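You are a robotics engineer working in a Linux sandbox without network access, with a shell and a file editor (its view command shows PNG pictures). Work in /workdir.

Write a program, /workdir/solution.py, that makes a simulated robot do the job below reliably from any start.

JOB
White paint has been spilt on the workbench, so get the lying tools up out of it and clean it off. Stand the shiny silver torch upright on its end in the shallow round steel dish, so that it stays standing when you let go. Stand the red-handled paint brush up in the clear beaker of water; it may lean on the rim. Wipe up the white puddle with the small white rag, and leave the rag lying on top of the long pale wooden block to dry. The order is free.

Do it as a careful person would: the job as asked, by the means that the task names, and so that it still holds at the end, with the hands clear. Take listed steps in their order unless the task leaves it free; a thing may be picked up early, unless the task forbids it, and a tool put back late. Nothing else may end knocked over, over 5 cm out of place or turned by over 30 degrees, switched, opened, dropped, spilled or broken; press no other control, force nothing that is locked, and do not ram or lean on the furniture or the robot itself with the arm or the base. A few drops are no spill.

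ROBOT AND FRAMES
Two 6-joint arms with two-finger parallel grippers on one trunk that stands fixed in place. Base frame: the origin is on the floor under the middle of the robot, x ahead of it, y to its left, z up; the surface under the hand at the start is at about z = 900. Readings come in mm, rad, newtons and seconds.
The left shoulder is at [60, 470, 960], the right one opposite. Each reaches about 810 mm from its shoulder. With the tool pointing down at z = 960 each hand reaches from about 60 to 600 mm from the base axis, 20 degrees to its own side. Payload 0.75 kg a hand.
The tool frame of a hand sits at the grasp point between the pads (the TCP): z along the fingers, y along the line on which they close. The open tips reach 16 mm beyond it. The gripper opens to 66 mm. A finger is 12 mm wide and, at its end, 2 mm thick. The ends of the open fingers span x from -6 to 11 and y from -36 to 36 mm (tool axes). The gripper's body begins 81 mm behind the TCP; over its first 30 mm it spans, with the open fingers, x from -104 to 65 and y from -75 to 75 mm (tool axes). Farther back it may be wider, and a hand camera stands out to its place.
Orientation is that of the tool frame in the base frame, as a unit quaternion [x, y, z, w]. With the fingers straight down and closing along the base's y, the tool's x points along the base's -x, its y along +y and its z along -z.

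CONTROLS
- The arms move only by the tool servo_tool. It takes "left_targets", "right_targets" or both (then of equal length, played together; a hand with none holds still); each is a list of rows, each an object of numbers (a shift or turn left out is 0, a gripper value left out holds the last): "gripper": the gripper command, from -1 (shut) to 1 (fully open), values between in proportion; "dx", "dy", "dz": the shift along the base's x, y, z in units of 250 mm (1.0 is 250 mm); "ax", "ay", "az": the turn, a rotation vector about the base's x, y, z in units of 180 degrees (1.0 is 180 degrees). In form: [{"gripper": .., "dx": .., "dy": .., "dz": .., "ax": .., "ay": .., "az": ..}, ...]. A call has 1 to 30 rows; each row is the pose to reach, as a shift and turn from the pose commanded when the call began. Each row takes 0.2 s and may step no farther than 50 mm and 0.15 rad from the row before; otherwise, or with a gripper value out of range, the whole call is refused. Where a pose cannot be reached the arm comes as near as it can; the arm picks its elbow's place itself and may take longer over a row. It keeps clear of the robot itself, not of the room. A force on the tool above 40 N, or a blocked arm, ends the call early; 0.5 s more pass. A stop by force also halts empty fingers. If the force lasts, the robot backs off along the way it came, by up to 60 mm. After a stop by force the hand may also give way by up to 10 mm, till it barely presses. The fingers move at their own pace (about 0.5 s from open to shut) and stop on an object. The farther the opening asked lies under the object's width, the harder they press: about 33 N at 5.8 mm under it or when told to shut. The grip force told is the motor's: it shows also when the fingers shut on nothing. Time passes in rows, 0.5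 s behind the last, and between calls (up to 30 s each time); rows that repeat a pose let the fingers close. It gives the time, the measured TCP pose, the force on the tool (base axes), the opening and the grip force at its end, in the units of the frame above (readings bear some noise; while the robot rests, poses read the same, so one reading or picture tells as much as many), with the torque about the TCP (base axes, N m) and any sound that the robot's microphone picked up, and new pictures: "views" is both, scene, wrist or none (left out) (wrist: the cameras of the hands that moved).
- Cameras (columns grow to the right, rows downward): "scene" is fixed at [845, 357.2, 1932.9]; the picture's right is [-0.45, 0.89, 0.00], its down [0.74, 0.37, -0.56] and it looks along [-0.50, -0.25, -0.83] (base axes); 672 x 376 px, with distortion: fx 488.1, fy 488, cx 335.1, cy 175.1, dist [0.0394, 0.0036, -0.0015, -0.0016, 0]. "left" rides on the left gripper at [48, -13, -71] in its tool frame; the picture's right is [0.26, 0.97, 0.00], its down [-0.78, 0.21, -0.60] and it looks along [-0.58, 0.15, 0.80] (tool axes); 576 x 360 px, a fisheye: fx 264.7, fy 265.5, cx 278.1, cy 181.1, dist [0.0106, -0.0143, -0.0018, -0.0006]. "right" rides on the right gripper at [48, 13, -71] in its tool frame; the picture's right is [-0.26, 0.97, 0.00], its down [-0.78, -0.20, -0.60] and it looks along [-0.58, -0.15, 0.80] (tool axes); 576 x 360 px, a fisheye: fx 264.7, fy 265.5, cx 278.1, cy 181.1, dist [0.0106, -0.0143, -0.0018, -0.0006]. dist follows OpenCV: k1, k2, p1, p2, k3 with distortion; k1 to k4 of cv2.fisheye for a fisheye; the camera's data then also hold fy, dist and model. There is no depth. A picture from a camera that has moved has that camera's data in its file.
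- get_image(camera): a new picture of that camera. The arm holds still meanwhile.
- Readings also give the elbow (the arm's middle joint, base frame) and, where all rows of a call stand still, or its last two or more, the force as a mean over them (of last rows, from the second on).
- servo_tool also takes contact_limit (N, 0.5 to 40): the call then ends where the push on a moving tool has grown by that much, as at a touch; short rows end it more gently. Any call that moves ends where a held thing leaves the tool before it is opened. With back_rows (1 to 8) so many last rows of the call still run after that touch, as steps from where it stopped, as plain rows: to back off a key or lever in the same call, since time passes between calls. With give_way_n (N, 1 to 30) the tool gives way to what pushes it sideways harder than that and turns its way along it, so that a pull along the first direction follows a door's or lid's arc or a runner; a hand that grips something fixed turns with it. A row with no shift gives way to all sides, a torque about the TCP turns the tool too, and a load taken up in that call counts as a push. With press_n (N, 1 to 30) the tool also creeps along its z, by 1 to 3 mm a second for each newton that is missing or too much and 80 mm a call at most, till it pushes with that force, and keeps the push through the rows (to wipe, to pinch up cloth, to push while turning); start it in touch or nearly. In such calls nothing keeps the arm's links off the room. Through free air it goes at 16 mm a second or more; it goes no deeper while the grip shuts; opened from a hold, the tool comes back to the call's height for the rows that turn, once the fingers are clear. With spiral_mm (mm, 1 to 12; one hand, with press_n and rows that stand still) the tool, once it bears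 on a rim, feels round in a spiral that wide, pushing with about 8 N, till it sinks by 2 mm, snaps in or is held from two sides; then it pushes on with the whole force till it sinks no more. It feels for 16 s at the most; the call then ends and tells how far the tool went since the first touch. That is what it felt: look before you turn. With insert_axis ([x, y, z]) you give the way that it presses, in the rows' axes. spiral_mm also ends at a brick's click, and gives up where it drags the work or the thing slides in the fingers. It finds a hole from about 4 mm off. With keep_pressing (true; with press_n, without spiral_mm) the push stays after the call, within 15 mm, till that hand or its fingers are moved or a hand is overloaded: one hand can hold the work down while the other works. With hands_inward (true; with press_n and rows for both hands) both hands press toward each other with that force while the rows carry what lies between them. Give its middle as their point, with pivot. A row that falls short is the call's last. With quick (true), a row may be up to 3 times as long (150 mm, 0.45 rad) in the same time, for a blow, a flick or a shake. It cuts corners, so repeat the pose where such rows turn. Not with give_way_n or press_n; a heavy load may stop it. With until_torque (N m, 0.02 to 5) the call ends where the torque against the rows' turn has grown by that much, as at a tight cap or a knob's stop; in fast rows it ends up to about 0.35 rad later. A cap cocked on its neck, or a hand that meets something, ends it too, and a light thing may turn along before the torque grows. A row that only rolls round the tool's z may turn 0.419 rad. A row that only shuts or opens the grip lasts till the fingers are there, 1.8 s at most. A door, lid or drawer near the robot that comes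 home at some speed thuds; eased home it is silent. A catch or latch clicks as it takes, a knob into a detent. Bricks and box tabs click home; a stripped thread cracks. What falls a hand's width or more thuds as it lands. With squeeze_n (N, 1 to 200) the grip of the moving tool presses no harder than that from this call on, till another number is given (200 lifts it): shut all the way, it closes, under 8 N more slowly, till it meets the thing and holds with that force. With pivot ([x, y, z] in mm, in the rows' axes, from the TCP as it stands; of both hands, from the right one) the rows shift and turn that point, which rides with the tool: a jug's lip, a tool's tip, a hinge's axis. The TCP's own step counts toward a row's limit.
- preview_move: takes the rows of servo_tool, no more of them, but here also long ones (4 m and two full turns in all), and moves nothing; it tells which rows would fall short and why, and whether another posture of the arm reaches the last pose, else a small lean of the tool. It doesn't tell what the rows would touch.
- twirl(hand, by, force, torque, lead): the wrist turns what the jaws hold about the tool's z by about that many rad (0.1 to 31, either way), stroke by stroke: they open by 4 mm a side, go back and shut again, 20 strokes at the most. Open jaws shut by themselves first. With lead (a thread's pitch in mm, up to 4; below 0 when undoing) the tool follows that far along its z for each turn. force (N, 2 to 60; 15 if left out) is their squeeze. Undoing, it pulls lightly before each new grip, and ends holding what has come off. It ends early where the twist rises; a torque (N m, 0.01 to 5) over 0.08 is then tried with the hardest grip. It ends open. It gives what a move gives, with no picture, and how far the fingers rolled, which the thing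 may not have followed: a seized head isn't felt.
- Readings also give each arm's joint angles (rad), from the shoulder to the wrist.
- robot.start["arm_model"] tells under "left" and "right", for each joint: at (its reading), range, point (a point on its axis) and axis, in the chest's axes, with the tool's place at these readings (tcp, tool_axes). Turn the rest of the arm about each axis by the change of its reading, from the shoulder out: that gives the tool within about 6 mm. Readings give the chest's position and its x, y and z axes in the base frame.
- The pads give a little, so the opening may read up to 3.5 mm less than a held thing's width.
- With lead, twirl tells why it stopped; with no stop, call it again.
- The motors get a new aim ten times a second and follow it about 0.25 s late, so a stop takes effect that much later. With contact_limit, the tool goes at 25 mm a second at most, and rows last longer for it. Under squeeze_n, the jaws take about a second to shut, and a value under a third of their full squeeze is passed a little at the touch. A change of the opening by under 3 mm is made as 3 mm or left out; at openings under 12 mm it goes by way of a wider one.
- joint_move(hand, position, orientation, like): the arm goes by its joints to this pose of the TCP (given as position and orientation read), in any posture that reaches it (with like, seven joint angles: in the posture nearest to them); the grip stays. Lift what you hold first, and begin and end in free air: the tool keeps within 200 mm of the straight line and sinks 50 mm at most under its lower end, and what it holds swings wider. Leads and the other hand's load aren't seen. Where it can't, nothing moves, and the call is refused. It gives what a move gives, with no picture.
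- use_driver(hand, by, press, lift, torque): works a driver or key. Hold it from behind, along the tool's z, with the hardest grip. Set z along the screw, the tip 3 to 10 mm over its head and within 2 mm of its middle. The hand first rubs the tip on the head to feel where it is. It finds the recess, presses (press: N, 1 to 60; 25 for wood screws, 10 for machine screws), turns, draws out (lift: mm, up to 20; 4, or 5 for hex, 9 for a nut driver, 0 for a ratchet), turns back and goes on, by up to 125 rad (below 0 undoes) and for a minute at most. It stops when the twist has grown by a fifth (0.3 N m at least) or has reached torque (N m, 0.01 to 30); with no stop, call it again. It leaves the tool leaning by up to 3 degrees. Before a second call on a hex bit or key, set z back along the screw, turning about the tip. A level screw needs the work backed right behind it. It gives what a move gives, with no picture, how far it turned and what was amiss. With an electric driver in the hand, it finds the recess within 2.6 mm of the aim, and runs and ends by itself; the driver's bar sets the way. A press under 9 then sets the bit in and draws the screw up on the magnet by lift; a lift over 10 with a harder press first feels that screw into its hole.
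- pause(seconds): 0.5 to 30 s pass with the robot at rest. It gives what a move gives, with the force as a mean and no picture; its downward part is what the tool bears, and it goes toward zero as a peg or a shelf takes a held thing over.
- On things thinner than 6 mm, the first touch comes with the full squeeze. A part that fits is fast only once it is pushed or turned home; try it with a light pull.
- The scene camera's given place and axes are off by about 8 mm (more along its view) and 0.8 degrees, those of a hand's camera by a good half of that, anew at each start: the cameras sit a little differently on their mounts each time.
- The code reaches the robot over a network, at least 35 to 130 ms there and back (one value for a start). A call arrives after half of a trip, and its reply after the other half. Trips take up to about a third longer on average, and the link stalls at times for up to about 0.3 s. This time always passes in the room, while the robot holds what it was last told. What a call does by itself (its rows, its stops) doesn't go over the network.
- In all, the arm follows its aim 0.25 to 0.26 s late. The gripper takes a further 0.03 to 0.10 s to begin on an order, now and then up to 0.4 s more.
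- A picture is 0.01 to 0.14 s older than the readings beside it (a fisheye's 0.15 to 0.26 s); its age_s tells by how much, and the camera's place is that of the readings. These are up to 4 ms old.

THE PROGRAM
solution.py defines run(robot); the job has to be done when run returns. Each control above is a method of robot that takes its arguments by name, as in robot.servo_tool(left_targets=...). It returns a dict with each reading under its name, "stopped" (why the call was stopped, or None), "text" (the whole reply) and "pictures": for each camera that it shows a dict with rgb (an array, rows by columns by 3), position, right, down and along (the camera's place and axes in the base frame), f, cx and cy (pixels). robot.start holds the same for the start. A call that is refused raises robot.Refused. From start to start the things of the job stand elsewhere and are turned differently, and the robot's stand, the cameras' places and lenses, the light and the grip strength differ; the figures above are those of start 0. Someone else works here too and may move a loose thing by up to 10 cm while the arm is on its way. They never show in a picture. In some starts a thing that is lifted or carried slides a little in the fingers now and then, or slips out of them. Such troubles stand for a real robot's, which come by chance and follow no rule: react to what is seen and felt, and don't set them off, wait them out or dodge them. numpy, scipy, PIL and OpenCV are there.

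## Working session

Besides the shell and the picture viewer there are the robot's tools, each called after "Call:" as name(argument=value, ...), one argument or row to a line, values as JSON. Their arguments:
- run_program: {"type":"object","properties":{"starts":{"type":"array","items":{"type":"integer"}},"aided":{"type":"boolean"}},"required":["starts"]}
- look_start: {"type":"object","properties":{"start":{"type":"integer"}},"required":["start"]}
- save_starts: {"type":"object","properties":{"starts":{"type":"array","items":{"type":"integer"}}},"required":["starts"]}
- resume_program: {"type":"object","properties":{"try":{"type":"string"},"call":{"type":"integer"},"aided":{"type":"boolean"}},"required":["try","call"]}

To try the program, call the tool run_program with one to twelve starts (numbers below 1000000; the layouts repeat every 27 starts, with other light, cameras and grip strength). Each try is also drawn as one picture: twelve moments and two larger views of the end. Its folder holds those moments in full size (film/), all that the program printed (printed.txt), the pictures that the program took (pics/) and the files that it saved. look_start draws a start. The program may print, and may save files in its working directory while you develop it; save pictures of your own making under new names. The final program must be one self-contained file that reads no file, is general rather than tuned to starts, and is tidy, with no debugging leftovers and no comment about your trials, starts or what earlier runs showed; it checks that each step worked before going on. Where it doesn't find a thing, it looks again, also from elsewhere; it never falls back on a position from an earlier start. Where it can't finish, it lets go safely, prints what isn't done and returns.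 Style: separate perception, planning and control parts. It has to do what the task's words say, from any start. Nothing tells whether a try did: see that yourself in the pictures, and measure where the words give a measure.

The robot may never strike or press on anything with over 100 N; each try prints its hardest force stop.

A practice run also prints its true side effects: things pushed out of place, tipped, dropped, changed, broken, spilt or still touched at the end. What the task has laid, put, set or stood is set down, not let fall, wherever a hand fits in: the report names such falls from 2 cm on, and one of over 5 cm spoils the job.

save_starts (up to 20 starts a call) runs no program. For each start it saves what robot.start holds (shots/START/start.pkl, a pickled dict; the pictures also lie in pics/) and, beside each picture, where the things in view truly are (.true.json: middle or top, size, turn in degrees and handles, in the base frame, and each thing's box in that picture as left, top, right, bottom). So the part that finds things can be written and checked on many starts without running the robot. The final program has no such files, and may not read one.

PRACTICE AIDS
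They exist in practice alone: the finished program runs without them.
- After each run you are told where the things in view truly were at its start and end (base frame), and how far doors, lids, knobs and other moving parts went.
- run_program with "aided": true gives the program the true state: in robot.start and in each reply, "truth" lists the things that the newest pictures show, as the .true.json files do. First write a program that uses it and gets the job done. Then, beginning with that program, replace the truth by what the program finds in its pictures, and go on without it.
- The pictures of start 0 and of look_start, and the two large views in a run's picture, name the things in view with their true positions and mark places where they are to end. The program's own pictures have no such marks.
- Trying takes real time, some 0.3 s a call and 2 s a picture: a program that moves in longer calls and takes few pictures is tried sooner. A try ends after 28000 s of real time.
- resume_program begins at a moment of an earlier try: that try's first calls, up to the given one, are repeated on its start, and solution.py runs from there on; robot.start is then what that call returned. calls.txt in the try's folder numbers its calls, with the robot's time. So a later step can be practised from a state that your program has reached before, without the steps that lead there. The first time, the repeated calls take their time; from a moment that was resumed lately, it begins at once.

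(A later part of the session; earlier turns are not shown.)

```bash
cd /workdir; cat dev/src/25_shapes.py
```

```text
# ======================================================================================
# Perception: finding things by their shapes
# ======================================================================================

def ramp(values, low, high):
    return np.clip((values - low) / (high - low), 0, 1)


class Clues:
    """What each pixel of a view tells: the direction of an edge, and how well it fits some tints."""

    def __init__(self, view):
        self.free, self.cache = view.free, {}
        shade = np.log(blurred(view.colour, 0.8) + 0.2)
        red, green, blue = np.moveaxis(shade, -1, 0)
        across, down = (cv2.Sobel(shade, cv2.CV_32F, *order, scale=1 / 8) for order in ((1, 0), (0, 1)))
        xx, xy, yy = ((a * b).mean(axis=2) for a, b in ((across, across), (across, down), (down, down)))
        strongest = cv2.dilate(xx + yy, np.ones((5, 5)))
        pale = ramp(shade.min(axis=2), 0.45, 0.8) * ramp(np.ptp(shade, axis=2), 0.35, 0.2)
        self.layers = {
            "edge": np.dstack([yy - xx, -2 * xy]) / (strongest[..., None] + 0.03 ** 2),
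            "pale": pale,
            "cloth": ramp(shade.min(axis=2), 0.4, 0.7) * ramp(red - blue, 0.17, 0.1),
            "plain": pale * ramp(np.sqrt(strongest), 0.04, 0.015),
            "red": ramp(red - green - np.maximum(green - blue, 0), 0.15, 0.4),
            "wood": ramp(red - blue, 0.15, 0.3) * ramp(red - green, 0.42, 0.3) * ramp(green, 0.45, 0.7),
            "water": ramp(blue - red, 0.03, 0.15) * ramp(blue - red, 0.45, 0.3),
            "free": np.ones_like(red)}

    @classmethod
    def of(cls, view):
        if view.clues is None:
            view.clues = cls(view)
        return view.clues

    def at(self, layer, pixels, blur):
        if (layer, blur) not in self.cache:
            self.cache[layer, blur] = blurred((self.layers[layer].T * self.free.T).T.copy(), blur)
        return cv2.remap(self.cache[layer, blur], pixels.astype(np.float32), None, cv2.INTER_LINEAR)


def ring(x, width, thickness, count, faces=0):
    """Edge points around an oval section. With `faces` (+1 or -1), the body hides those on its far side."""
    angles = np.linspace(0, 2 * math.pi, count, endpoint=False)
    cos, sin, zero = np.cos(angles), np.sin(angles), np.zeros(count)
    return np.column_stack([zero + x, width * cos, thickness * sin, zero, -width * sin, thickness * cos,
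                            zero + faces, abs(faces) * cos, abs(faces) * sin])


def straight(start, end, count):
    """Edge points along a line."""
    points = np.linspace(start, end, count + 2)[1:-1]
    return np.column_stack([points, np.tile(np.subtract(end, start), (count, 1)), np.zeros((count, 3))])


def arc(centre, radius, start, count):
    """Edge points on a level circle, from the angle `start` round the back to minus that angle."""
    angles = np.linspace(start, 2 * math.pi - start, count)
    cos, sin, zero = np.cos(angles), np.sin(angles), np.zeros(count)
    return np.column_stack([centre + radius * np.column_stack([cos, sin, zero]), -sin, cos, np.zeros((count, 4))])


def rectangle(half_x, half_y, z):
    corners = [(-half_x, -half_y, z), (half_x, -half_y, z), (half_x, half_y, z), (-half_x, half_y, z)]
    return np.vstack([straight(corners[i - 1], corners[i], 10 if i % 2 else 4) for i in range(4)])


def spots(xs, ys, z=0.0):
    return np.array([(x, y, z) for x in xs for y in ys], float)


def circle_spots(radius, count):
    """Points around the x axis."""
    return ring(0, radius, radius, count)[:, :3]


class Shape:
    """How a thing looks, in its own frame.

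    edges: rows of a point, the edge's direction there, and the side from which it can be seen.
    sections: rows of (x, half width, half thickness) of a rounded body, whose outline counts as edges.
    stations: the x between which that outline is sampled; every 9 mm if left out.
    patches: (tint, weight, points); a negative weight asks for the tint to be absent.
    """

    def __init__(self, edges=None, sections=None, stations=None, patches=(), edge_weight=1.0):
        self.edges = np.zeros((0, 9)) if edges is None else np.vstack(edges)
        self.sections = np.zeros((0, 2, 3))
        if sections is not None:
            known = np.array(sections, float)
            if stations is None:
                stations = np.linspace(known[0, 0], known[-1, 0], math.ceil(np.ptp(known[:, 0]) / 9) + 1)
            rows = np.column_stack([np.interp(stations, known[:, 0], column) for column in known.T])
            self.sections = np.stack([(rows[:-1] + rows[1:]) / 2, rows[1:]], axis=1)
        self.patches, self.edge_weight = patches, edge_weight * (edges is not None)
        self.total_weight = self.edge_weight + sum(weight for _, weight, _ in patches if weight > 0)

    def _outline(self, eyes):
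        """For each camera place: edge points, a second point along each edge, and which ones show."""
        points, along, faces = np.split(self.edges, 3, axis=1)
        towards = eyes[:, None] - points
        shows = ((towards * faces)[..., 0] >= 0) | ((towards * faces)[..., 1:].sum(axis=-1) >= 0)
        pairs = [np.broadcast_to(np.stack([points, points + along / length(along)[:, None]], axis=1),
                                 (len(eyes), len(points), 2, 3))]
        x, width, thickness = np.moveaxis(self.sections, -1, 0)
        y, z = eyes[:, 1, None, None] / width, eyes[:, 2, None, None] / thickness
        distance = np.hypot(y, z)
        for sign in (-1, 1):
            angle = np.arctan2(z, y) + sign * np.arccos(1 / np.maximum(distance, 1))
            pairs.append(np.stack([x + 0 * angle, width * np.cos(angle), thickness * np.sin(angle)], axis=-1))
            shows = np.hstack([shows, distance[..., 0] > 1.2])
        pairs = np.concatenate(pairs, axis=1)
        return pairs[:, :, 0], pairs[:, :, 1], shows

    def _evidence(self, view, places, axes, blur):
        """What one view shows of the edges and of each patch: how much is found, and how much is in sight."""
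        clues, scale = Clues.of(view), view.focal[0] / length(places - view.pose.p)
        blur = 1.4 ** max(0, round(math.log(blur * np.median(scale), 1.4)))
        evidence = np.zeros((2, len(places), 1 + len(self.patches)))

        def pixels(points):
            return view.project(points @ axes.transpose(0, 2, 1) + places[:, None])

        if self.edge_weight:
            points, beyond, shows = self._outline(((view.pose.p - places)[:, None] @ axes)[:, 0])
            at = pixels(points)
            u, v = np.moveaxis(pixels(beyond) - at, -1, 0)
            # Points on an edge that is seen end-on crowd together, so they count less.
            least = 0.35 * scale[:, None] * length(beyond - points)
            wanted = np.dstack([u * u - v * v, 2 * u * v]) / np.maximum(u * u + v * v, least ** 2)[..., None]
            # Blurring thins an edge out; the factor makes up for that.
            found = (clues.at("edge", at, blur) * wanted).sum(axis=-1) * math.hypot(1, 0.7 * blur)
            evidence[..., 0] = [(values * shows).mean(axis=1) for values in (found, clues.at("free", at, blur))]
        for k, (tint, _, points) in enumerate(self.patches, 1):
            at = pixels(points)
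            evidence[..., k] = [clues.at(layer, at, blur).mean(axis=1) for layer in (tint, "free")]
        return evidence

    def match(self, views, places, axes, blur):
        """How well the shape fits the views in each of many poses, from 0 to 1. `blur` is in mm."""
        weights = np.array([self.edge_weight] + [weight for _, weight, _ in self.patches])
        evidence = np.zeros((2, len(places), len(weights)))
        best_trust, best_sight = np.full((2, len(places), 1), 1e-3)
        for view, start in itertools.product(views, range(0, len(places), 2000)):
            in_sight = Clues.of(view).at("free", view.project(places[None, start:start + 2000]), 30.0)[0] > 0.03
            part = start + np.flatnonzero(in_sight)
            if len(part):
                trust = np.minimum(1, 2.6 / view.pixel_size(places[part]))[:, None] ** 3
                shown = self._evidence(view, places[part], axes[part], blur)
                evidence[:, part] += trust * shown
                sight = np.minimum(1, 5 * shown[1].mean(axis=1))[:, None]
                best_trust[part] = np.maximum(best_trust[part], trust * sight)
                best_sight[part] = np.maximum(best_sight[part], sight)
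        found, seen = evidence
        return best_sight * found / np.maximum(seen, 0.6 * best_trust) @ weights / self.total_weight

    def fit(self, views, pose, moves, tries, coarse=4.0, reluctance=0.0):
        """The best-fitting pose and its match.

        The poses tried first are `pose` moved by `tries` @ `moves`, where a move is a shift and a turn.
        The best few of them are then refined, from a blur of `coarse` mm downward.
        Each step away from `pose` takes `reluctance` off the match.
        """
        def match(steps, blur):
            offsets = steps.reshape(-1, len(moves)) @ moves
            axes = Rotation.from_rotvec(offsets[:, 3:]).as_matrix() @ pose.R
            matches = self.match(views, pose.p + offsets[:, :3], axes, blur)
            return matches.reshape(steps.shape[:-1]) - reluctance * length(steps)

        scores, leads = match(tries, coarse), []
        for _ in range(6):
            leads.append(tries[np.argmax(scores)])
            scores[np.abs(tries - leads[-1]).max(axis=1) < 1.5] = -math.inf
        leads, random = np.array(leads, float), np.random.default_rng(0)
        for stride, share in ((0.6, 1), (0.5, 1), (0.4, 0.5), (0.3, 0.5), (0.2, 0.25), (0.15, 0.25), (0.08, 0.25)):
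            around = random.normal(0, stride, (1, 25 * len(moves), len(moves)))
            around[:, 0] = 0
            scores = match(leads[:, None] + around, coarse * share)
            leads += around[0, scores.argmax(axis=1)]
        best = scores.max(axis=1).argmax()
        return pose.offset_by(leads[best] @ moves), float(scores.max())


def lattice(*reaches):
    """All whole-numbered steps up to these reaches, either way."""
    return np.array(list(itertools.product(*(range(-reach, reach + 1) for reach in reaches))), float)


TORCH_OUTLINE = dict(
    edges=[ring(-78, 14.2, 14.2, 24, -1), *(ring(x, TORCH_HEAD, TORCH_HEAD, 14, 1) for x in (53, 83))],
    sections=[(x, radius, radius) for x, radius in ((-78, 14.7), (27, 14.7), (47, TORCH_HEAD), (83, TORCH_HEAD))])
TORCH_AXIS = spots(range(-72, 80, 12), (0,))
BRUSH_OUTLINE = dict(
    edges=[arc((-97, 0, 0), 13.2, 1.9, 10), arc((-96.5, 0, 6), 4.3, 0.4, 8),
           *(straight((x, -22, 7), (x, 22, 7), 5) for x in (20, 59))],
    sections=[(-99, 13.2, 7), (-85, 15.3, 8.5), (-75, 15.5, 8.5), (-55, 13, 8), (-45, 11.5, 7), (-30, 10.2, 6.5),
              (-20, 11.7, 6.5), (-10, 16.3, 7), (0, 20.3, 7), (15, 24.5, 7), (22, 25.5, 7), (95, 25.5, 7)])
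BRUSH_HANDLE = np.vstack([spots(range(-88, -55, 10), (-7, 7)), spots((-45, -30, -15), (0,)), spots((3, 11), (-13, 0, 13))])
AROUND_RAG = np.vstack([spots((-30, 0, 30), (-34, 34)), spots((-60, 60), (-12, 12))])

SHAPES = {
    "torch": Shape(**TORCH_OUTLINE, patches=[("pale", 1, TORCH_AXIS),
                                             ("pale", -1, spots((-105, -60, -20, 20, 108), (-36, 36)))]),
    # The hand's camera is close to the tail, which then fills much of the picture.
    "held torch": Shape(**TORCH_OUTLINE, stations=np.geomspace(40, 201, 36) - 118),
    # Upright, it mirrors the bench and has no tint of its own.
    "standing torch": Shape(**TORCH_OUTLINE),
    # On the dish, it is hardly paler than what lies around it.
    "toppled torch": Shape(**TORCH_OUTLINE, patches=[("pale", 0.3, TORCH_AXIS)]),
    "brush": Shape(**BRUSH_OUTLINE, patches=[("red", 1, BRUSH_HANDLE), ("pale", 0.4, spots((32, 48), (-15, 0, 15))),
                                             ("red", -1, spots((-125, -80, -35, 45, 80), (-28, 28)))]),
    "block": Shape([rectangle(BLOCK_LENGTH / 2, BLOCK_WIDTH / 2, BLOCK_HEIGHT / 2)],
                   patches=[("wood", 1, spots((-70, -55, 0, 55, 70), (-20, 0, 20), BLOCK_HEIGHT / 2))]),
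    "rag": Shape([rectangle(RAG_LENGTH / 2, RAG_WIDTH / 2, 2)],
                 patches=[("pale", 0.5, spots((-43, 43), (-16, 0, 16))), ("plain", 0.8, spots(range(-32, 33, 8), (-8, 0, 8))),
                          ("pale", -1, AROUND_RAG)]),
    "used rag": Shape([straight((x * 22, y * 21, 2), (x * 44, y * 21, 2), 3) for x in (-1, 1) for y in (-1, 1)]
                      + [straight((x, -20, 2), (x, 20, 2), 4) for x in (-45, 45)], edge_weight=0.5,
                      patches=[("cloth", 1, np.vstack([spots((-36, -26, 26, 36), (-10, 0, 10)), spots((-13, 0, 13), (0,))])),
                               ("cloth", -1, AROUND_RAG)]),
    "dish": Shape([ring(-DISH_HEIGHT, DISH_RADIUS, DISH_RADIUS, 48), ring(-DISH_FLOOR, 63, 63, 16)],
                  patches=[("pale", 0.3, circle_spots(40, 12) - (30, 0, 0))]),
    "beaker": Shape([ring(-BEAKER_HEIGHT, BEAKER_RADIUS, BEAKER_RADIUS, 10), ring(-BEAKER_WATER, 44, 44, 28),
                     ring(0, 39, 39, 28, -1)], [(-BEAKER_WATER, 44, 44), (0, 39, 39)],
                    patches=[("water", 0.4, np.vstack([circle_spots(22, 6) - (z, 0, 0) for z in (10, 55)]))]),
    "puddle": Shape(patches=[("pale", 1, circle_spots(28, 16)), ("plain", 0.5, circle_spots(16, 8)),
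                             ("pale", -2, circle_spots(55, 16))]),
}
```

```bash
cd /workdir; cat dev/src/27_eyes.py
```

```text
# ======================================================================================
# Perception: what is where
# ======================================================================================

WORK_AREA = Grid((250, -570), (730, 610), 10.0)
FULL_TURN = 2 * math.pi
# The turn after which a thing looks the same again; 0 for a round one.
PERIODS = {"torch": FULL_TURN, "brush": FULL_TURN, "block": math.pi, "rag": math.pi, "dish": 0, "beaker": 0, "puddle": 0}
LEAST_MATCH = {"torch": 0.45, "brush": 0.5, "block": 0.48, "rag": 0.45, "dish": 0.33, "beaker": 0.28, "puddle": 0.55}
FIRST_SIGHT_MARGIN = 0.08
LEAST_HELD_MATCH = {"torch": 0.19, "brush": 0.36}
# How far from its axis the fingers can hold a thing.
MOST_OFF_AXIS = {"torch": 11.0, "brush": 20.0}
LEAST_TOPPLED_MATCH = 0.42
LEAST_STANDING_MATCH = {"torch": 0.17, "brush": 0.42}
FARTHEST_MOVE = 130.0


def level_moves(step, turn):
    return np.array([(step, 0, 0, 0, 0, 0), (0, step, 0, 0, 0, 0), (0, 0, 0, 0, 0, turn)], float)


def find_resting(name, shape, views, area, resting, avoid=()):
    """The pose and the match of a thing that rests in a given posture within an area."""
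    places = area.at_height(resting.p[2])
    tint = sum(Clues.of(view).at(shape.patches[0][0], view.project(places), 2.0) for view in views)
    for point in avoid:
        tint[length((places - point)[..., :2]) < 75] = -1
    places = places[tint >= min(0.4 * bool(PERIODS[name]), tint.max())]
    turns = range(max(1, round(PERIODS[name] / 0.15)))
    tries = np.array([(x / area.step, y / area.step, turn) for x, y, _ in places for turn in turns])
    moves = level_moves(area.step, 0.15 * bool(PERIODS[name]))
    return shape.fit(views, resting, moves, tries)


def find_toppled(views, dish):
    """The pose and the match of the torch near its dish, be it flat on the bench or propped on the rim."""
    shape, area = SHAPES["toppled torch"], Grid.around(dish.p, 120, 10.0)
    pose, _ = max((find_resting("torch", shape, views, area, resting) for resting in [RESTING["torch"], *TORCH_PROPPED]),
                  key=lambda found: found[1])
    moves = np.vstack([level_moves(4, 0.05), (*4 * UP, 0, 0, 0), (0, 0, 0, *0.05 * pose.R[:, 1])])
    return shape.fit(views, pose, moves, lattice(1, 1, 1, 2, 2), coarse=3.0)


def find_held(name, view, tool, hold):
    """The pose in the tool frame, and the match, of a thing that may have slid or swung in the fingers."""
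    x, y, z = tool.R.T
    thing = tool @ hold
    # Seen from so close behind, the torch shows little of a slide along its length.
    shape, slide = (SHAPES["held torch"], 2) if name == "torch" else (SHAPES[name], 4)
    shifts = [(*shift, 0, 0, 0) for shift in (slide * thing.R[:, 0], 3 * z, 2 * y)]
    turns = [(*np.cross(turn, thing.p - tool.p), *turn) for turn in (0.05 * y, 0.02 * z, 0.02 * x)]
    pose, match = shape.fit([view.unmasked()], thing, np.array(shifts + turns), lattice(6, 3, 1, 10, 0, 0),
                            coarse=2.0, reluctance=0.007)
    return tool.inverse() @ pose, match


def find_standing(name, views, vessel):
    """The pose and the match of the torch standing in the dish, or of the brush leaning in the beaker."""
    if name == "torch":
        upright = Pose(on_bench(vessel.p, DISH_FLOOR + TORCH_LENGTH / 2), FOOT_DOWN)
        return SHAPES["standing torch"].fit(views, upright, level_moves(4, 0)[:2], lattice(11, 11), coarse=3.0)
    upright = Pose(on_bench(vessel.p, BRUSH_LENGTH / 2 - 4), FOOT_DOWN)
    moves = np.diag((8, 8, 4, 0.14, 0.14, 0.4)) + np.array(
        [(0,) * 6] * 3 + [(0, -8, 0, 0, 0, 0), (8, 0, 0, 0, 0, 0), (0,) * 6])
    return SHAPES["brush"].fit(views, upright, moves, lattice(1, 1, 0, 4, 4, 4))


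class Paint:
    """Where thick paint lies around a point. A thin film can glare in one view, so all views must agree."""

    REACH, STEP = 70.0, 1.5

    def __init__(self, views, centre):
        points = Grid.around(centre, self.REACH, self.STEP).at_height(BENCH)
        near = length(points - on_bench(centre)) < self.REACH
        seen, bare = np.zeros((2, *near.shape), bool)
        for view in views:
            shade, free = view.sample([view.colour.min(axis=2), view.free], points)
            free = near & (free > 0.99)
            white = max(np.max(blurred(shade * free, 1.5)), 2.2)
            seen |= free
            bare |= free & (shade < 1 + 0.55 * (white - 1))
        thick = grown(grown(seen & ~bare, -1), 1)
        self.in_sight = seen[near].mean() > 0.75
        self.area = thick.sum() * self.STEP ** 2
        self.deepest = points.reshape(-1, 3)[np.argmax(blurred(thick.astype(np.float32), 7) * thick)]


class Eyes:
    """Takes pictures and keeps what is known of the bench: its map, and where the things are."""

    def __init__(self, link, hands):
        self.link, self.hands = link, hands
        self.map = self.scene_camera = self.first_views = None
        self.shapes = dict(SHAPES)
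        self.learned_at, self.things, self.first_seen = {}, {}, {}
        self.handled, self.placed = set(), set()

    def look(self, *cameras):
        """New views with their cameras' true poses. One from a hand also improves that arm's calibration."""
        self.link.rest()
        return [self._view(camera) for camera in cameras]

    def _view(self, camera):
        view, own = View(self.link.picture(camera)), self.hands.get(camera)
        if own is not None:
            view.mount_on(own.side, own.q, own.read)
            view.hide_fingers(own.read, own.gap)
            view.carry_to(own.arm.carrier(own.q))
        elif self.scene_camera is not None:
            view.carry_to(self.scene_camera)
        for hand in self.hands.values():
            view.hide_balls(moved_balls(hand.pose, hand.load) if hand is own else hand.balls() + (0, 0, 0, 8))
        view.balance()
        if own is not None and self.map is not None and self.map.register(view):
            self._learn(view)
        return view

    def _learn(self, view):
        if np.abs(view.q - self.learned_at.get(view.side, math.inf)).max() > 0.02:
            self.hands[view.side].arm.learn(view.q, view.carrier)
            self.learned_at[view.side] = view.q

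    def take_stock(self, scene, hand_views):
        """Finds all things anew in views of the whole bench, and notes which ones are in their places.

        Returns False if the views do not fit together.
        """
        views = [scene] + hand_views
        if self.map is None:
            bench_map = BenchMap(views)
            if not bench_map.sound:
                return False
            self.map, self.scene_camera, self.first_views = bench_map, scene.carrier, views
            for view in hand_views:
                self._learn(view)
        for name, goal in GOALS.items():
            if not (name in self.placed and self.check_placed(name, views)):
                if not (self.confirm(goal, views) or self.search(goal, views)):
                    self.things.pop(goal, None)
                if not (self.check_placed(name, views) or self._search_toppled(name, views) or self.search(name, views)):
                    self.things.pop(name, None)
        if "puddle" not in self.things:
            self.search("puddle", views, avoid=[pose.p for pose in self.things.values()])
        for view in self.first_views:
            view.clues = None
        return True

    def _search_toppled(self, name, views):
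        """Tells whether the thing is the torch, and has toppled onto the rim of its dish."""
        if name != "torch" or name not in self.handled or "dish" not in self.things:
            return False
        pose, match = find_toppled(views, self.things["dish"])
        toppled = match >= LEAST_TOPPLED_MATCH and pose.p[2] > RESTING[name].p[2] + 10
        self.shapes[name] = SHAPES["toppled torch" if toppled else name]
        if toppled:
            self.things[name] = pose
        return toppled

    def search(self, name, views, area=WORK_AREA, resting=None, avoid=()):
        """Seeks a resting thing, passing over look-alikes that were there from the start. Tells whether it was found."""
        shape, look_alikes = self.shapes[name], list(avoid)
        for _ in range(4):
            pose, match = find_resting(name, shape, views, area, resting or RESTING[name], look_alikes)
            if match < LEAST_MATCH[name] + FIRST_SIGHT_MARGIN * (name not in self.first_seen):
                break
            if (pose.distance_to(self.first_seen.setdefault(name, pose)) < 50
                    or match > shape.match(self.first_views, pose.p[None], pose.R[None], 2.0)[0] + 0.15):
                self.things[name] = pose
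                return True
            look_alikes.append(pose.p)
        return False

    def confirm(self, name, views):
        """Tells whether a resting thing is still about where it was, and refines its pose."""
        known = self.things.get(name)
        if known is None:
            return False
        resting = Pose(known.p * UP, rot_z(-known.yaw) @ known.R)
        pose, match = find_resting(name, self.shapes[name], views, Grid.around(known.p, 10, 10.0), resting)
        if PERIODS[name] == math.pi and pose.angle_to(known) > math.pi / 2:
            pose = pose @ Pose((0, 0, 0), rot_z(math.pi))
        if match < LEAST_MATCH[name] or pose.distance_to(known) > 14 or pose.angle_to(known) > 0.25:
            return False
        self.things[name] = pose
        return True

    def follow(self, name, views):
        """Brings up to date the pose of a resting thing that someone may have moved. Tells whether it was found."""
        return self.confirm(name, views) or self.search(name, views, Grid.around(self.things[name].p, FARTHEST_MOVE, 10.0))

    def has_room(self, name, pose):
        """Tells whether the torch or the brush could be laid at a pose.

        The bench has to be bare there, and all the way from where the thing first lay, so that no edge lies between.
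        """
        first, reach = self.first_seen[name], np.abs(THING_BALLS[name][:, 0]).max() + 25
        needed = np.vstack([pose.apply(spots(np.linspace(-reach, reach, 25), range(-36, 37, 9))),
                            np.linspace(first.p, pose.p, 40)])
        own_place = (np.abs(first.inverse().apply(needed)[:, :2]) < (reach + 10, 40)).all(axis=1)
        return (own_place | self.map.bare(needed)).all()

    def check_hold(self, hand, view):
        """Measures how the torch or the brush now sits in the fingers. Tells whether it was seen there."""
        hold, match = find_held(hand.held, view, hand.pose, hand.first_hold)
        seen = match >= LEAST_HELD_MATCH[hand.held] and length(hold.inverse().p[1:]) < MOST_OFF_AXIS[hand.held]
        if seen:
            hand.hold = hold
        return seen

    def check_placed(self, name, views):
        """Tells whether the torch stands in the dish, the brush in the beaker, or the rag lies on the block."""
        self.placed.discard(name)
        goal = self.things.get(GOALS[name])
        if goal is None or name not in self.handled:
            return False
        if name == "rag":
            if (self.search(name, views, Grid.around(goal.p, 50, 10.0), RAG_ON_BLOCK)
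                    and (np.abs(goal.inverse().apply(self.things[name].p)[:2]) < (45, 18)).all()):
                self.placed.add(name)
        else:
            pose, match = find_standing(name, views, goal)
            if match >= LEAST_STANDING_MATCH[name]:
                self.things[name] = pose
                self.placed.add(name)
        return name in self.placed

    def note_gripped(self, name):
        self.handled.add(name)
        self.shapes[name] = SHAPES["used rag" if name == "rag" else name]
```

```bash
cd /workdir; cat dev/src/30_planning.py
```

```text
# ======================================================================================
# Planning
# ======================================================================================

class Obstacles:
    """What a hand has to keep clear of: the bench, the things on it and the other arm."""

    def __init__(self, things, other_arm, without=()):
        known = {name: pose for name, pose in things.items() if name not in without}
        self.balls = np.vstack([other_arm] + [moved_balls(pose, THING_BALLS[name])
                                              for name, pose in known.items()
                                              if name in ("torch", "brush", "block")])
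        self.vessels = [(known[name].p[:2], *size) for name, size in VESSELS.items() if name in known]

    def clearance(self, balls, bench=True):
        """The least distance from the balls to any obstacle."""
        centres, radii = balls[:, :3], balls[:, 3]
        least = (length(centres[:, None] - self.balls[:, :3]) - self.balls[:, 3]).min(axis=1)
        for middle, radius, height in self.vessels:
            beside, above = length(centres[:, :2] - middle) - radius, centres[:, 2] - BENCH - height
            least = np.minimum(least, np.hypot(np.maximum(beside, 0), np.maximum(above, 0)))
        if bench:
            least = np.minimum(least, centres[:, 2] - BENCH)
        return float((least - radii).min())


def shortfall(value, wanted, scale):
    """A cost that is zero from `wanted` up, and 1 at `scale` below it."""
    return (max(wanted - value, 0.0) / scale) ** 2


class Planner:
    """Chooses hand poses and ways for one arm. Poses are true poses; joint angles are readings."""

    def __init__(self, arm, q, obstacles):
        self.arm, self.side, self.q, self.obstacles = arm, arm.side, q, obstacles
        self.joints = arm.joints

    def outward(self, point):
        return bearing(point - SHOULDERS[self.side])

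    def cost(self, tool):
        """How awkward a pose is: stretched, near a joint's end, near a singularity or an obstacle."""
        q = self.joints(tool)
        if q is None or q[2] < 0.55 or q[4] < 0.15:
            return math.inf
        to_limit = min((q - JOINT_LOW).min(), (JOINT_HIGH - q).min())
        elbow, wrist, read = arm_shape(self.side, q)
        mount = read.apply(CAMERA_MOUNT_BALLS[:, :3])
        to_forearm = length(mount[:, None] - np.linspace(wrist, elbow, 16)).min()
        to_body = self.obstacles.clearance(self.arm.balls(q, fingers=False))
        to_fingers = self.obstacles.clearance(moved_balls(tool, FINGER_BALLS), bench=False)
        if to_limit < 0.05 or to_forearm < 55 or to_body < 2 or to_fingers < -8:
            return math.inf
        return (shortfall(q[2], 1.2, 0.25) + shortfall(q[4], 0.45, 0.15) + shortfall(to_limit, 0.2, 0.1)
                + shortfall(to_forearm, 75, 15) + shortfall(to_body, 30, 10) + shortfall(to_fingers, 12, 10))

    def series_cost(self, tools, from_here=False):
        """The cost of poses that the hand is to pass on straight lines, one after the other."""
        costs = [self.cost(tool) for tool in tools]
        if math.isinf(max(costs)):
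            return math.inf
        joints = np.array([self.joints(tool) for tool in tools])
        if len(tools) > 1 and np.abs(np.diff(joints, axis=0)).max() > 1.5:
            return math.inf
        return max(costs) + from_here * 0.3 * np.abs(joints[0] - self.q).max()

    def route(self, goal, load):
        """Joint angles along a free way to the joint angles `goal`, arched upward as far as needed.

        `load` holds the balls of what the hand carries, in the tool frame.
        """
        def clearance(q):
            return self.obstacles.clearance(np.vstack([self.arm.balls(q), moved_balls(self.arm.tool(q), load)]))

        shares = np.linspace(0, 1, 41)
        wanted = np.minimum(40, np.minimum(clearance(self.q) - 3 + 250 * shares,
                                           clearance(goal) - 3 + 250 * (1 - shares)))
        arch = np.outer(np.sin(math.pi * shares) ** 0.7, (0, -1, 0, 0, 0, 0))
        best, best_lack = None, math.inf
        for lift in (0, 0.1, 0.2, 0.3, 0.45, 0.6, 0.8):
            way = self.q + np.outer(shares, goal - self.q) + lift * arch
            lack = max(want - clearance(q) for want, q in zip(wanted, way))
            if lack < best_lack - 1:
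                best, best_lack = way, lack
            if lack <= 0:
                break
        return best

    def lookout(self, point, height=300.0, sidestep=0.0):
        """A pose from which the hand's camera sees `point` clear of the fingers."""
        options = []
        for tilt, rise, swerve in itertools.product((0.0, 0.2, 0.4, 0.6, 0.8), (0, 60, 120), (0, -0.3, 0.3)):
            yaw = self.outward(point) + sidestep + swerve
            back = (height + rise + 70) * math.tan(tilt + 0.26) - 70 * math.sin(tilt) - 48 * math.cos(tilt)
            tool = Pose((*(point - heading(yaw) * back)[:2], BENCH + height + rise), pointing(yaw, tilt))
            near_base = shortfall(length((tool.p - SHOULDERS[self.side])[:2]), 230, 40)
            options.append((self.cost(tool) + near_base + tilt + rise / 60 + 3 * abs(swerve), tool))
        return cheapest(options)

    def aside(self, tool):
        """A pose near the given one in which the hand does not hide what lies under it."""
        tools = [tool.shifted(140 * heading(self.outward(tool.p) + turn) + 70 * UP) for turn in (math.pi, 2.0, -2.0)]
        return cheapest([(self.cost(tool), tool) for tool in tools])


def cost_of(option):
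    return option[0]


def cheapest(options):
    """The choice of the (cost, choice) pair with the least cost; None if none is possible."""
    cost, choice = min(options, key=cost_of)
    return None if math.isinf(cost) else choice


def tip_depth(tool):
    """How far the fingertips reach below the TCP."""
    corners = np.array([(x, y, 16) for x in (-6, 11) for y in (-35, 35)])
    return -(corners @ tool.R.T)[:, 2].min()


@dataclass
class Grasp:
    thing: Pose  # where the thing lies
    tool: Pose   # where the fingers shut
    hold: Pose   # the thing in the tool frame once it is gripped

    @property
    def look(self):
        return in_view_of(self.tool)

    @property
    def near(self):
        return self.tool @ Pose((5, 0, -45))

    def following(self, thing):
        """The same grasp of the thing at a new pose."""
        return Grasp(thing, thing @ self.thing.inverse() @ self.tool, self.hold)


@dataclass
class Placing:
    thing: Pose  # where the held thing is to be let go
    hold: Pose
    rise: float  # the height from which it is lowered

    @property
    def seat(self):
        return self.thing @ self.hold.inverse()

    @property
    def hover(self):
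        return self.seat.shifted(self.rise * UP)

    @property
    def poses(self):
        return [self.hover, self.seat, backed_out(self.seat)]


def in_view_of(tool):
    """The pose from which the hand's camera sees all of what lay between the fingers."""
    return tool @ Pose((30, 0, -95))


def backed_out(tool):
    """The pose at which open fingers are clear of what stood between them."""
    return tool.shifted(-70 * tool.R[:, 2] + 10 * UP)


def grasp_of(thing, along, tilt, skew, depth):
    """The grasp `along` the x of a lying thing, with the fingertips no more than `depth` under its axis.

    With a `skew` the jaws turn the thing as they shut.
    """
    point = thing.apply((along, 0, 0))
    tool = Pose(point, pointing(thing.yaw + skew, tilt + math.asin(thing.R[2, 0])))
    tool.p[2] += max(tip_depth(tool) - depth, -2)
    gripped = Pose(point, rot_z(skew) @ thing.R) @ Pose((-along, 0, 0))
    return Grasp(thing, tool, tool.inverse() @ gripped)


def grasp_options(name, thing):
    """Groups of (cost, grasp); the grasps of a group give nearly the same hold.

    The foot of a long thing lies on the side that the hand's camera looks to.
    """
    depth = RESTING[name].p[2] - BENCH - 2 * (name == "torch")
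    if name == "torch":
        # Gripped far from its middle, the torch would swing in the fingers.
        styles = [(lever_cost + 3 * abs(tilt - 0.3), thing, along, tilt)
                  for lever_cost, along in ((0, 0), (3, -12), (12, -24)) for tilt in np.arange(-0.5, 0.65, 0.1)]
    elif name == "brush":
        styles = [(abs(along + 58) / 8 + 3 * abs(tilt - 0.15), thing, along, tilt)
                  for along in (-58, -72, -30, 35) for tilt in np.arange(-0.35, 0.5, 0.1)]
    else:
        styles = [(abs(tilt - 0.4), thing @ Pose((0, 0, 0), rot_z(flip)), 0, tilt)
                  for flip in (0, math.pi) for tilt in np.arange(0.1, 0.95, 0.1)]
    return [[(cost + 10 * abs(skew), replace(grasp_of(pose, along, tilt, skew, depth), thing=thing))
             for skew in (0, -0.12, 0.12, -0.24, 0.24)] for cost, pose, along, tilt in styles]


def plan_grasp(planner, name, thing, sequels):
    """The cost, the best grasp of a lying thing, and the best of `sequels(planner, hold)` to follow it."""
    options = [min(((cost + planner.series_cost([grasp.look, grasp.tool], from_here=True), grasp)
                    for cost, grasp in group), key=cost_of) for group in grasp_options(name, thing)]
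    best = (math.inf, None, None)
    for cost, grasp in sorted(options, key=cost_of):
        if cost < best[0]:
            sequel_cost, sequel = min(sequels(planner, grasp.hold), key=cost_of)
            best = min(best, (cost + sequel_cost, grasp, sequel), key=cost_of)
    return best


def seat_for(planner, placing, hold):
    """The tool pose in which to lay a thing down, allowing if possible for how it has moved in the fingers."""
    seat = replace(placing, hold=hold).seat
    seat.p[2] = max(seat.p[2], BENCH + tip_depth(seat))
    return placing.seat if math.isinf(planner.series_cost([seat.shifted(placing.rise * UP), seat])) else seat


def places_near(name, thing, obstacles):
    """Poses, shifted and turned from the present one, in which a thing would lie clear of the obstacles."""
    shifts = [(0, 0, 0)] + [distance * heading(k * FULL_TURN / 8) for distance in (55, 110) for k in range(8)]
    poses = [Pose((0, 0, 0), rot_z(thing.yaw + turn)) @ RESTING[name] for turn in np.linspace(-1.5, 1.5, 7)]
    poses = [pose.shifted(thing.p * (1, 1, 0) + shift) for pose in poses for shift in shifts]
    return [pose for pose in poses if obstacles.clearance(moved_balls(pose, THING_BALLS[name]), bench=False) > 25]


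def moving_options(places, planner, hold):
    """Ways to lay a held thing down again at one of the (cost, pose) places."""
    placings = [(cost, Placing(pose, hold, 70.0)) for cost, pose in places]
    return [(cost + planner.series_cost(placing.poses, from_here=True), placing) for cost, placing in placings]


def standing_options(name, vessel, planner, hold):
    """Ways to stand the torch upright in its dish, or the brush in its beaker with a lean away from the hand."""
    # A stance: its cost, the lean, and how far short of the vessel's middle the foot is set.
    if name == "torch":
        floor, half_length, rise = DISH_FLOOR, TORCH_LENGTH / 2, DISH_HEIGHT + 18
        stances = ((0, 0.0, 0), (5, 0.0, 16), (15, 0.08, 16), (15, -0.08, 16))
    else:
        floor, half_length, rise = BEAKER_FLOOR + 8, BRUSH_LENGTH / 2, BEAKER_HEIGHT + 15
        stances = ((0, 0.2, 10), (15, 0.0, 0))
    options = []
    for (cost, lean, short), swerve in itertools.product(stances, np.radians(np.arange(-70, 71, 10))):
        if not options or cost < min(map(cost_of, options)):
            yaw = planner.outward(vessel.p) + swerve
            axes = rot_z(yaw + math.pi) @ rot_y(math.pi / 2 - lean)
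            foot = on_bench(vessel.p, floor) - short * heading(yaw)
            placing = Placing(Pose(foot - half_length * axes[:, 0], axes), hold, rise)
            options.append((cost + planner.series_cost(placing.poses, from_here=True), placing))
    return options


def flat_pose(hold, point, yaw, pitch=0.0):
    """The tool pose in which a held rag lies along `yaw`, with the fingertips on `point`."""
    tool = Pose(point, rot_z(yaw) @ hold.R.T @ rot_y(pitch))
    return tool.shifted(tip_depth(tool) * UP - tool.R[:, 2] * (16, 16, 0))


def laying_options(block, planner, hold):
    """Ways to lay a held rag along the middle of the block."""
    options = []
    for flip, skew, pitch in itertools.product((0, math.pi), (0, -0.15, 0.15), (0, -0.2, 0.2, -0.4, 0.4)):
        seat = flat_pose(hold, on_bench(block.p, BLOCK_HEIGHT), block.yaw + flip + skew, pitch)
        placing = Placing(seat @ hold, hold, 70.0)
        options.append((planner.series_cost(placing.poses, from_here=True) + 8 * abs(skew) + 4 * abs(pitch), placing))
    return options


class Wiping:
    """The tool poses for wiping with a rag that lies along `yaw`.

    The rag is pinched at its middle, so it bears on the bench mostly with its two ends.
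    The fingertips stay within REACH of the puddle's middle, as the bench may end just beyond.
    """

    REACH, END = 42.0, 33.0

    def __init__(self, hold, puddle, yaw):
        self.hold, self.frame = hold, Pose(puddle, rot_z(yaw))
        self.poses = [self.at(*self.REACH * heading(quarter * math.pi / 2)[:2]) for quarter in range(4)]
        self.aside = self.at(0, 0).shifted(130 * UP - 110 * heading(yaw))

    def at(self, along, across):
        offset = np.array([along, across, 0]) / max(1, math.hypot(along, across) / self.REACH)
        return flat_pose(self.hold, self.frame.apply(offset), self.frame.yaw)

    def strokes(self, count):
        """Two strokes that push the paint together, away from the bench's front edge; each time on another strip."""
        along, meeting = (10, -12, 0)[count % 3], math.copysign(10, self.frame.R[0, 1])
        return [[self.at(along, start), self.at(along, meeting)] for start in (-self.REACH, self.REACH)]

    def dab(self, point, count):
        """The pose that rests an end of the rag on a point, each time with another part of it."""
        along, across, _ = self.frame.inverse().apply(point) + 6 * heading(2.4 * count)
        return self.at(along - math.copysign(self.END, along), across)


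def wiping_options(puddle, planner, hold):
    """Headings in which a held rag can be drawn to and fro across the puddle."""
    options = []
    for offset in np.radians(np.arange(-60, 61, 15)):
        wiping = Wiping(hold, puddle.p, planner.outward(puddle.p) + offset)
        options.append((planner.series_cost(wiping.poses) + abs(offset), wiping))
    return options
```

```bash
cd /workdir; cat dev/src/40_control.py
```

```text
# ======================================================================================
# Control
# ======================================================================================

class Setback(Exception):
    """A step did not go as planned; the job looks again and decides anew."""


class Link:
    """The robot's controls, with the newest readings kept."""

    def __init__(self, robot):
        self.robot, self.readings = robot, dict(robot.start)

    def call(self, control, **arguments):
        try:
            reply = getattr(self.robot, control)(**arguments)
        except self.robot.Refused as refusal:
            raise Setback(f"the robot refused a call: {refusal}") from refusal
        self.readings.update(reply)
        return reply

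    def rest(self, seconds=0.5):
        self.call("pause", seconds=seconds)

    def picture(self, camera):
        return self.call("get_image", camera=camera)["pictures"][camera]


def spaced(side, way, step, turn):
    """Joint angles along a way, so close that the tool goes `step` or turns `turn` between them."""
    poses = [arm_shape(side, q)[2] for q in way]
    marks = np.cumsum([0] + [max(a.distance_to(b) / step, a.angle_to(b) / turn, np.abs(change).max() / 0.15, 1e-6)
                             for a, b, change in zip(poses, poses[1:], np.diff(way, axis=0))])
    places = np.linspace(0, marks[-1], math.ceil(marks[-1]) + 1)
    return np.column_stack([np.interp(places, marks, joint) for joint in np.transpose(way)])


GRIPPED_WIDTHS = {"torch": (22, 33), "brush": (15, 55), "rag": (3, 20)}


class Hand:
    """One arm with its gripper. Its methods take true poses.

    A joint does not move until its command leads it by some play, so the commands lead by as much.
    """

    ROWS_PER_CALL = 24

    def __init__(self, link, side):
        self.link, self.side, self.arm = link, side, Calibration(side)
        self.lead = np.zeros(6)
        # The held thing's name, and its pose in the tool frame: now, and as it was gripped.
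        self.held = self.hold = self.first_hold = None

    def _reading(self, name):
        return np.array(self.link.readings[f"{self.side}_{name}"], float)

    @property
    def q(self):
        return np.delete(self._reading("joint angles"), 2) * JOINT_SIGNS[self.side]

    @property
    def read(self):
        return Pose(self._reading("position"), Rotation.from_quat(self._reading("orientation")).as_matrix())

    @property
    def pose(self):
        return self.arm.tool(self.q)

    @property
    def gap(self):
        return float(self._reading("finger_gap"))

    @property
    def squeeze(self):
        return float(self._reading("gripper_force"))

    @property
    def load(self):
        """Balls that enclose the held thing, in the tool frame."""
        return moved_balls(self.hold, THING_BALLS[self.held]) if self.held else np.zeros((0, 4))

    def balls(self):
        return np.vstack([self.arm.balls(self.q), moved_balls(self.pose, self.load)])

    def grips(self, name):
        """Tells whether the fingers press on something as wide as this thing."""
        least, most = GRIPPED_WIDTHS[name]
        return least < self.gap < most and self.squeeze > 1

    def _servo(self, rows, **options):
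        stopped = self.link.call("servo_tool", **{f"{self.side}_targets": rows}, **options)["stopped"]
        if stopped:
            self.lead = np.zeros(6)
            if self.held and "left the tool" in stopped:
                raise Setback("the thing slipped out of the fingers")
        return bool(stopped)

    def _play_at(self, q):
        reach = length((arm_shape(self.side, q)[1] - SHOULDERS[self.side])[:2])
        return np.array([0.002, 0.004 + 3.5e-5 * reach, 0.009, 0.005, 0.006, 0.003])

    def _send(self, way, **options):
        """Sends a way in joint angles as one call; its first entry stands for the present command."""
        first_lead, commands = self.lead, [arm_shape(self.side, way[0])[2]]
        for before, q in zip(way, way[1:]):
            play = self._play_at(q)
            self.lead = np.clip(self.lead + 10 * (q - before), -play, play)
            last, command = commands[-1], arm_shape(self.side, q + self.lead - first_lead)[2]
            parts = math.ceil(max(last.distance_to(command) / 47, last.angle_to(command) / 0.14, 1))
            commands += [last.toward(command, (part + 1) / parts) for part in range(parts)]
        units = np.repeat((250, math.pi), 3)
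        return self._servo([dict(zip(("dx", "dy", "dz", "ax", "ay", "az"), (commands[0].offset_to(c) / units).tolist()))
                            for c in commands[1:31]], **options)

    def _follow(self, way, step, turn):
        """Follows a way in joint angles. Joint friction alone can cause a stop, so only a second one counts."""
        last_stop = None
        while len(way):
            way = spaced(self.side, np.vstack([self.q, way]), step, turn)
            rows = math.ceil((len(way) - 1) / math.ceil((len(way) - 1) / self.ROWS_PER_CALL))
            if not self._send(way[:rows + 1]):
                way = way[rows + 1:]
            elif last_stop is not None and np.abs(self.q - last_stop).max() < 0.06:
                raise Setback(f"the {self.side} arm is blocked")
            else:
                last_stop = self.q
                nearest = np.argmin(length(way[:rows + 1] - self.q))
                way = way[min(nearest + 1, len(way) - 1):]

    def _line(self, *poses):
        """The joint angles along straight lines through the poses, without the first."""
        way = [self.arm.joints(a.toward(b, share)) for a, b in zip(poses, poses[1:])
               for share in np.linspace(0, 1, math.ceil(a.distance_to(b) / 10 + a.angle_to(b) / 0.1) + 2)[1:]]
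        if any(q is None for q in way) or np.abs(np.diff([self.q] + way, axis=0)).max() > 0.8:
            raise Setback(f"the {self.side} arm cannot follow the line")
        return np.array(way)

    def travel(self, way, gently=False):
        self._follow(way[1:], *((22, 0.08) if gently else (34, 0.11)))

    def slide(self, *goals, step=12.0):
        """Goes on straight lines through the goals, `step` mm in each row of 0.2 s."""
        self._follow(self._line(self.pose, *goals), step, 0.06)

    def settle(self, goal, within=2.5):
        """Goes to the goal and works off what the soft joints leave over."""
        for _ in range(3):
            if self.pose.distance_to(goal) < within and self.pose.angle_to(goal) < 0.02:
                break
            self.slide(goal)

    def rub(self, *poses, step=4.0):
        """Moves the command along lines through the poses, taking no notice of where the hand is held back.

        The first pose stands for the present command. Tells whether a force stopped the move.
        """
        way = spaced(self.side, np.vstack([self.arm.joints(poses[0]), self._line(*poses)]), step, 0.04)
        return any(self._send(way[start:start + self.ROWS_PER_CALL + 1])
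                   for start in range(0, len(way) - 1, self.ROWS_PER_CALL))

    def touch_down(self, goal, depths, keep=0.0):
        """Goes down to one depth under the goal after the other, till something holds the hand back.

        It then eases off till the command lies no more than `keep` under the hand. Tells whether it touched.
        """
        self.settle(goal.shifted((15 - depths[0]) * UP), within=2)
        command = self.pose
        for depth in depths:
            before, command = command, goal.shifted(-depth * UP)
            if self.rub(before, command, step=3):
                return True
            held_back = self.pose.p[2] - command.p[2]
            if held_back > keep + 1.5:
                self.rub(command, command.shifted((held_back - keep) * UP))
            if held_back > 2.5:
                return True
        return False

    def grip(self, gap=0.0, squeeze=200):
        """Moves the fingers toward an opening, with no more than so many newtons, and waits for them."""
        for _ in range(3):
            if not self._servo([{"gripper": 2 * gap / FULL_GAP - 1}] * 2, squeeze_n=squeeze):
                break

    def note_hold(self, name, hold):
        self.held, self.hold, self.first_hold = name, hold, hold

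    def release(self, gap=FULL_GAP):
        self.note_hold(None, None)
        self.grip(gap)
```

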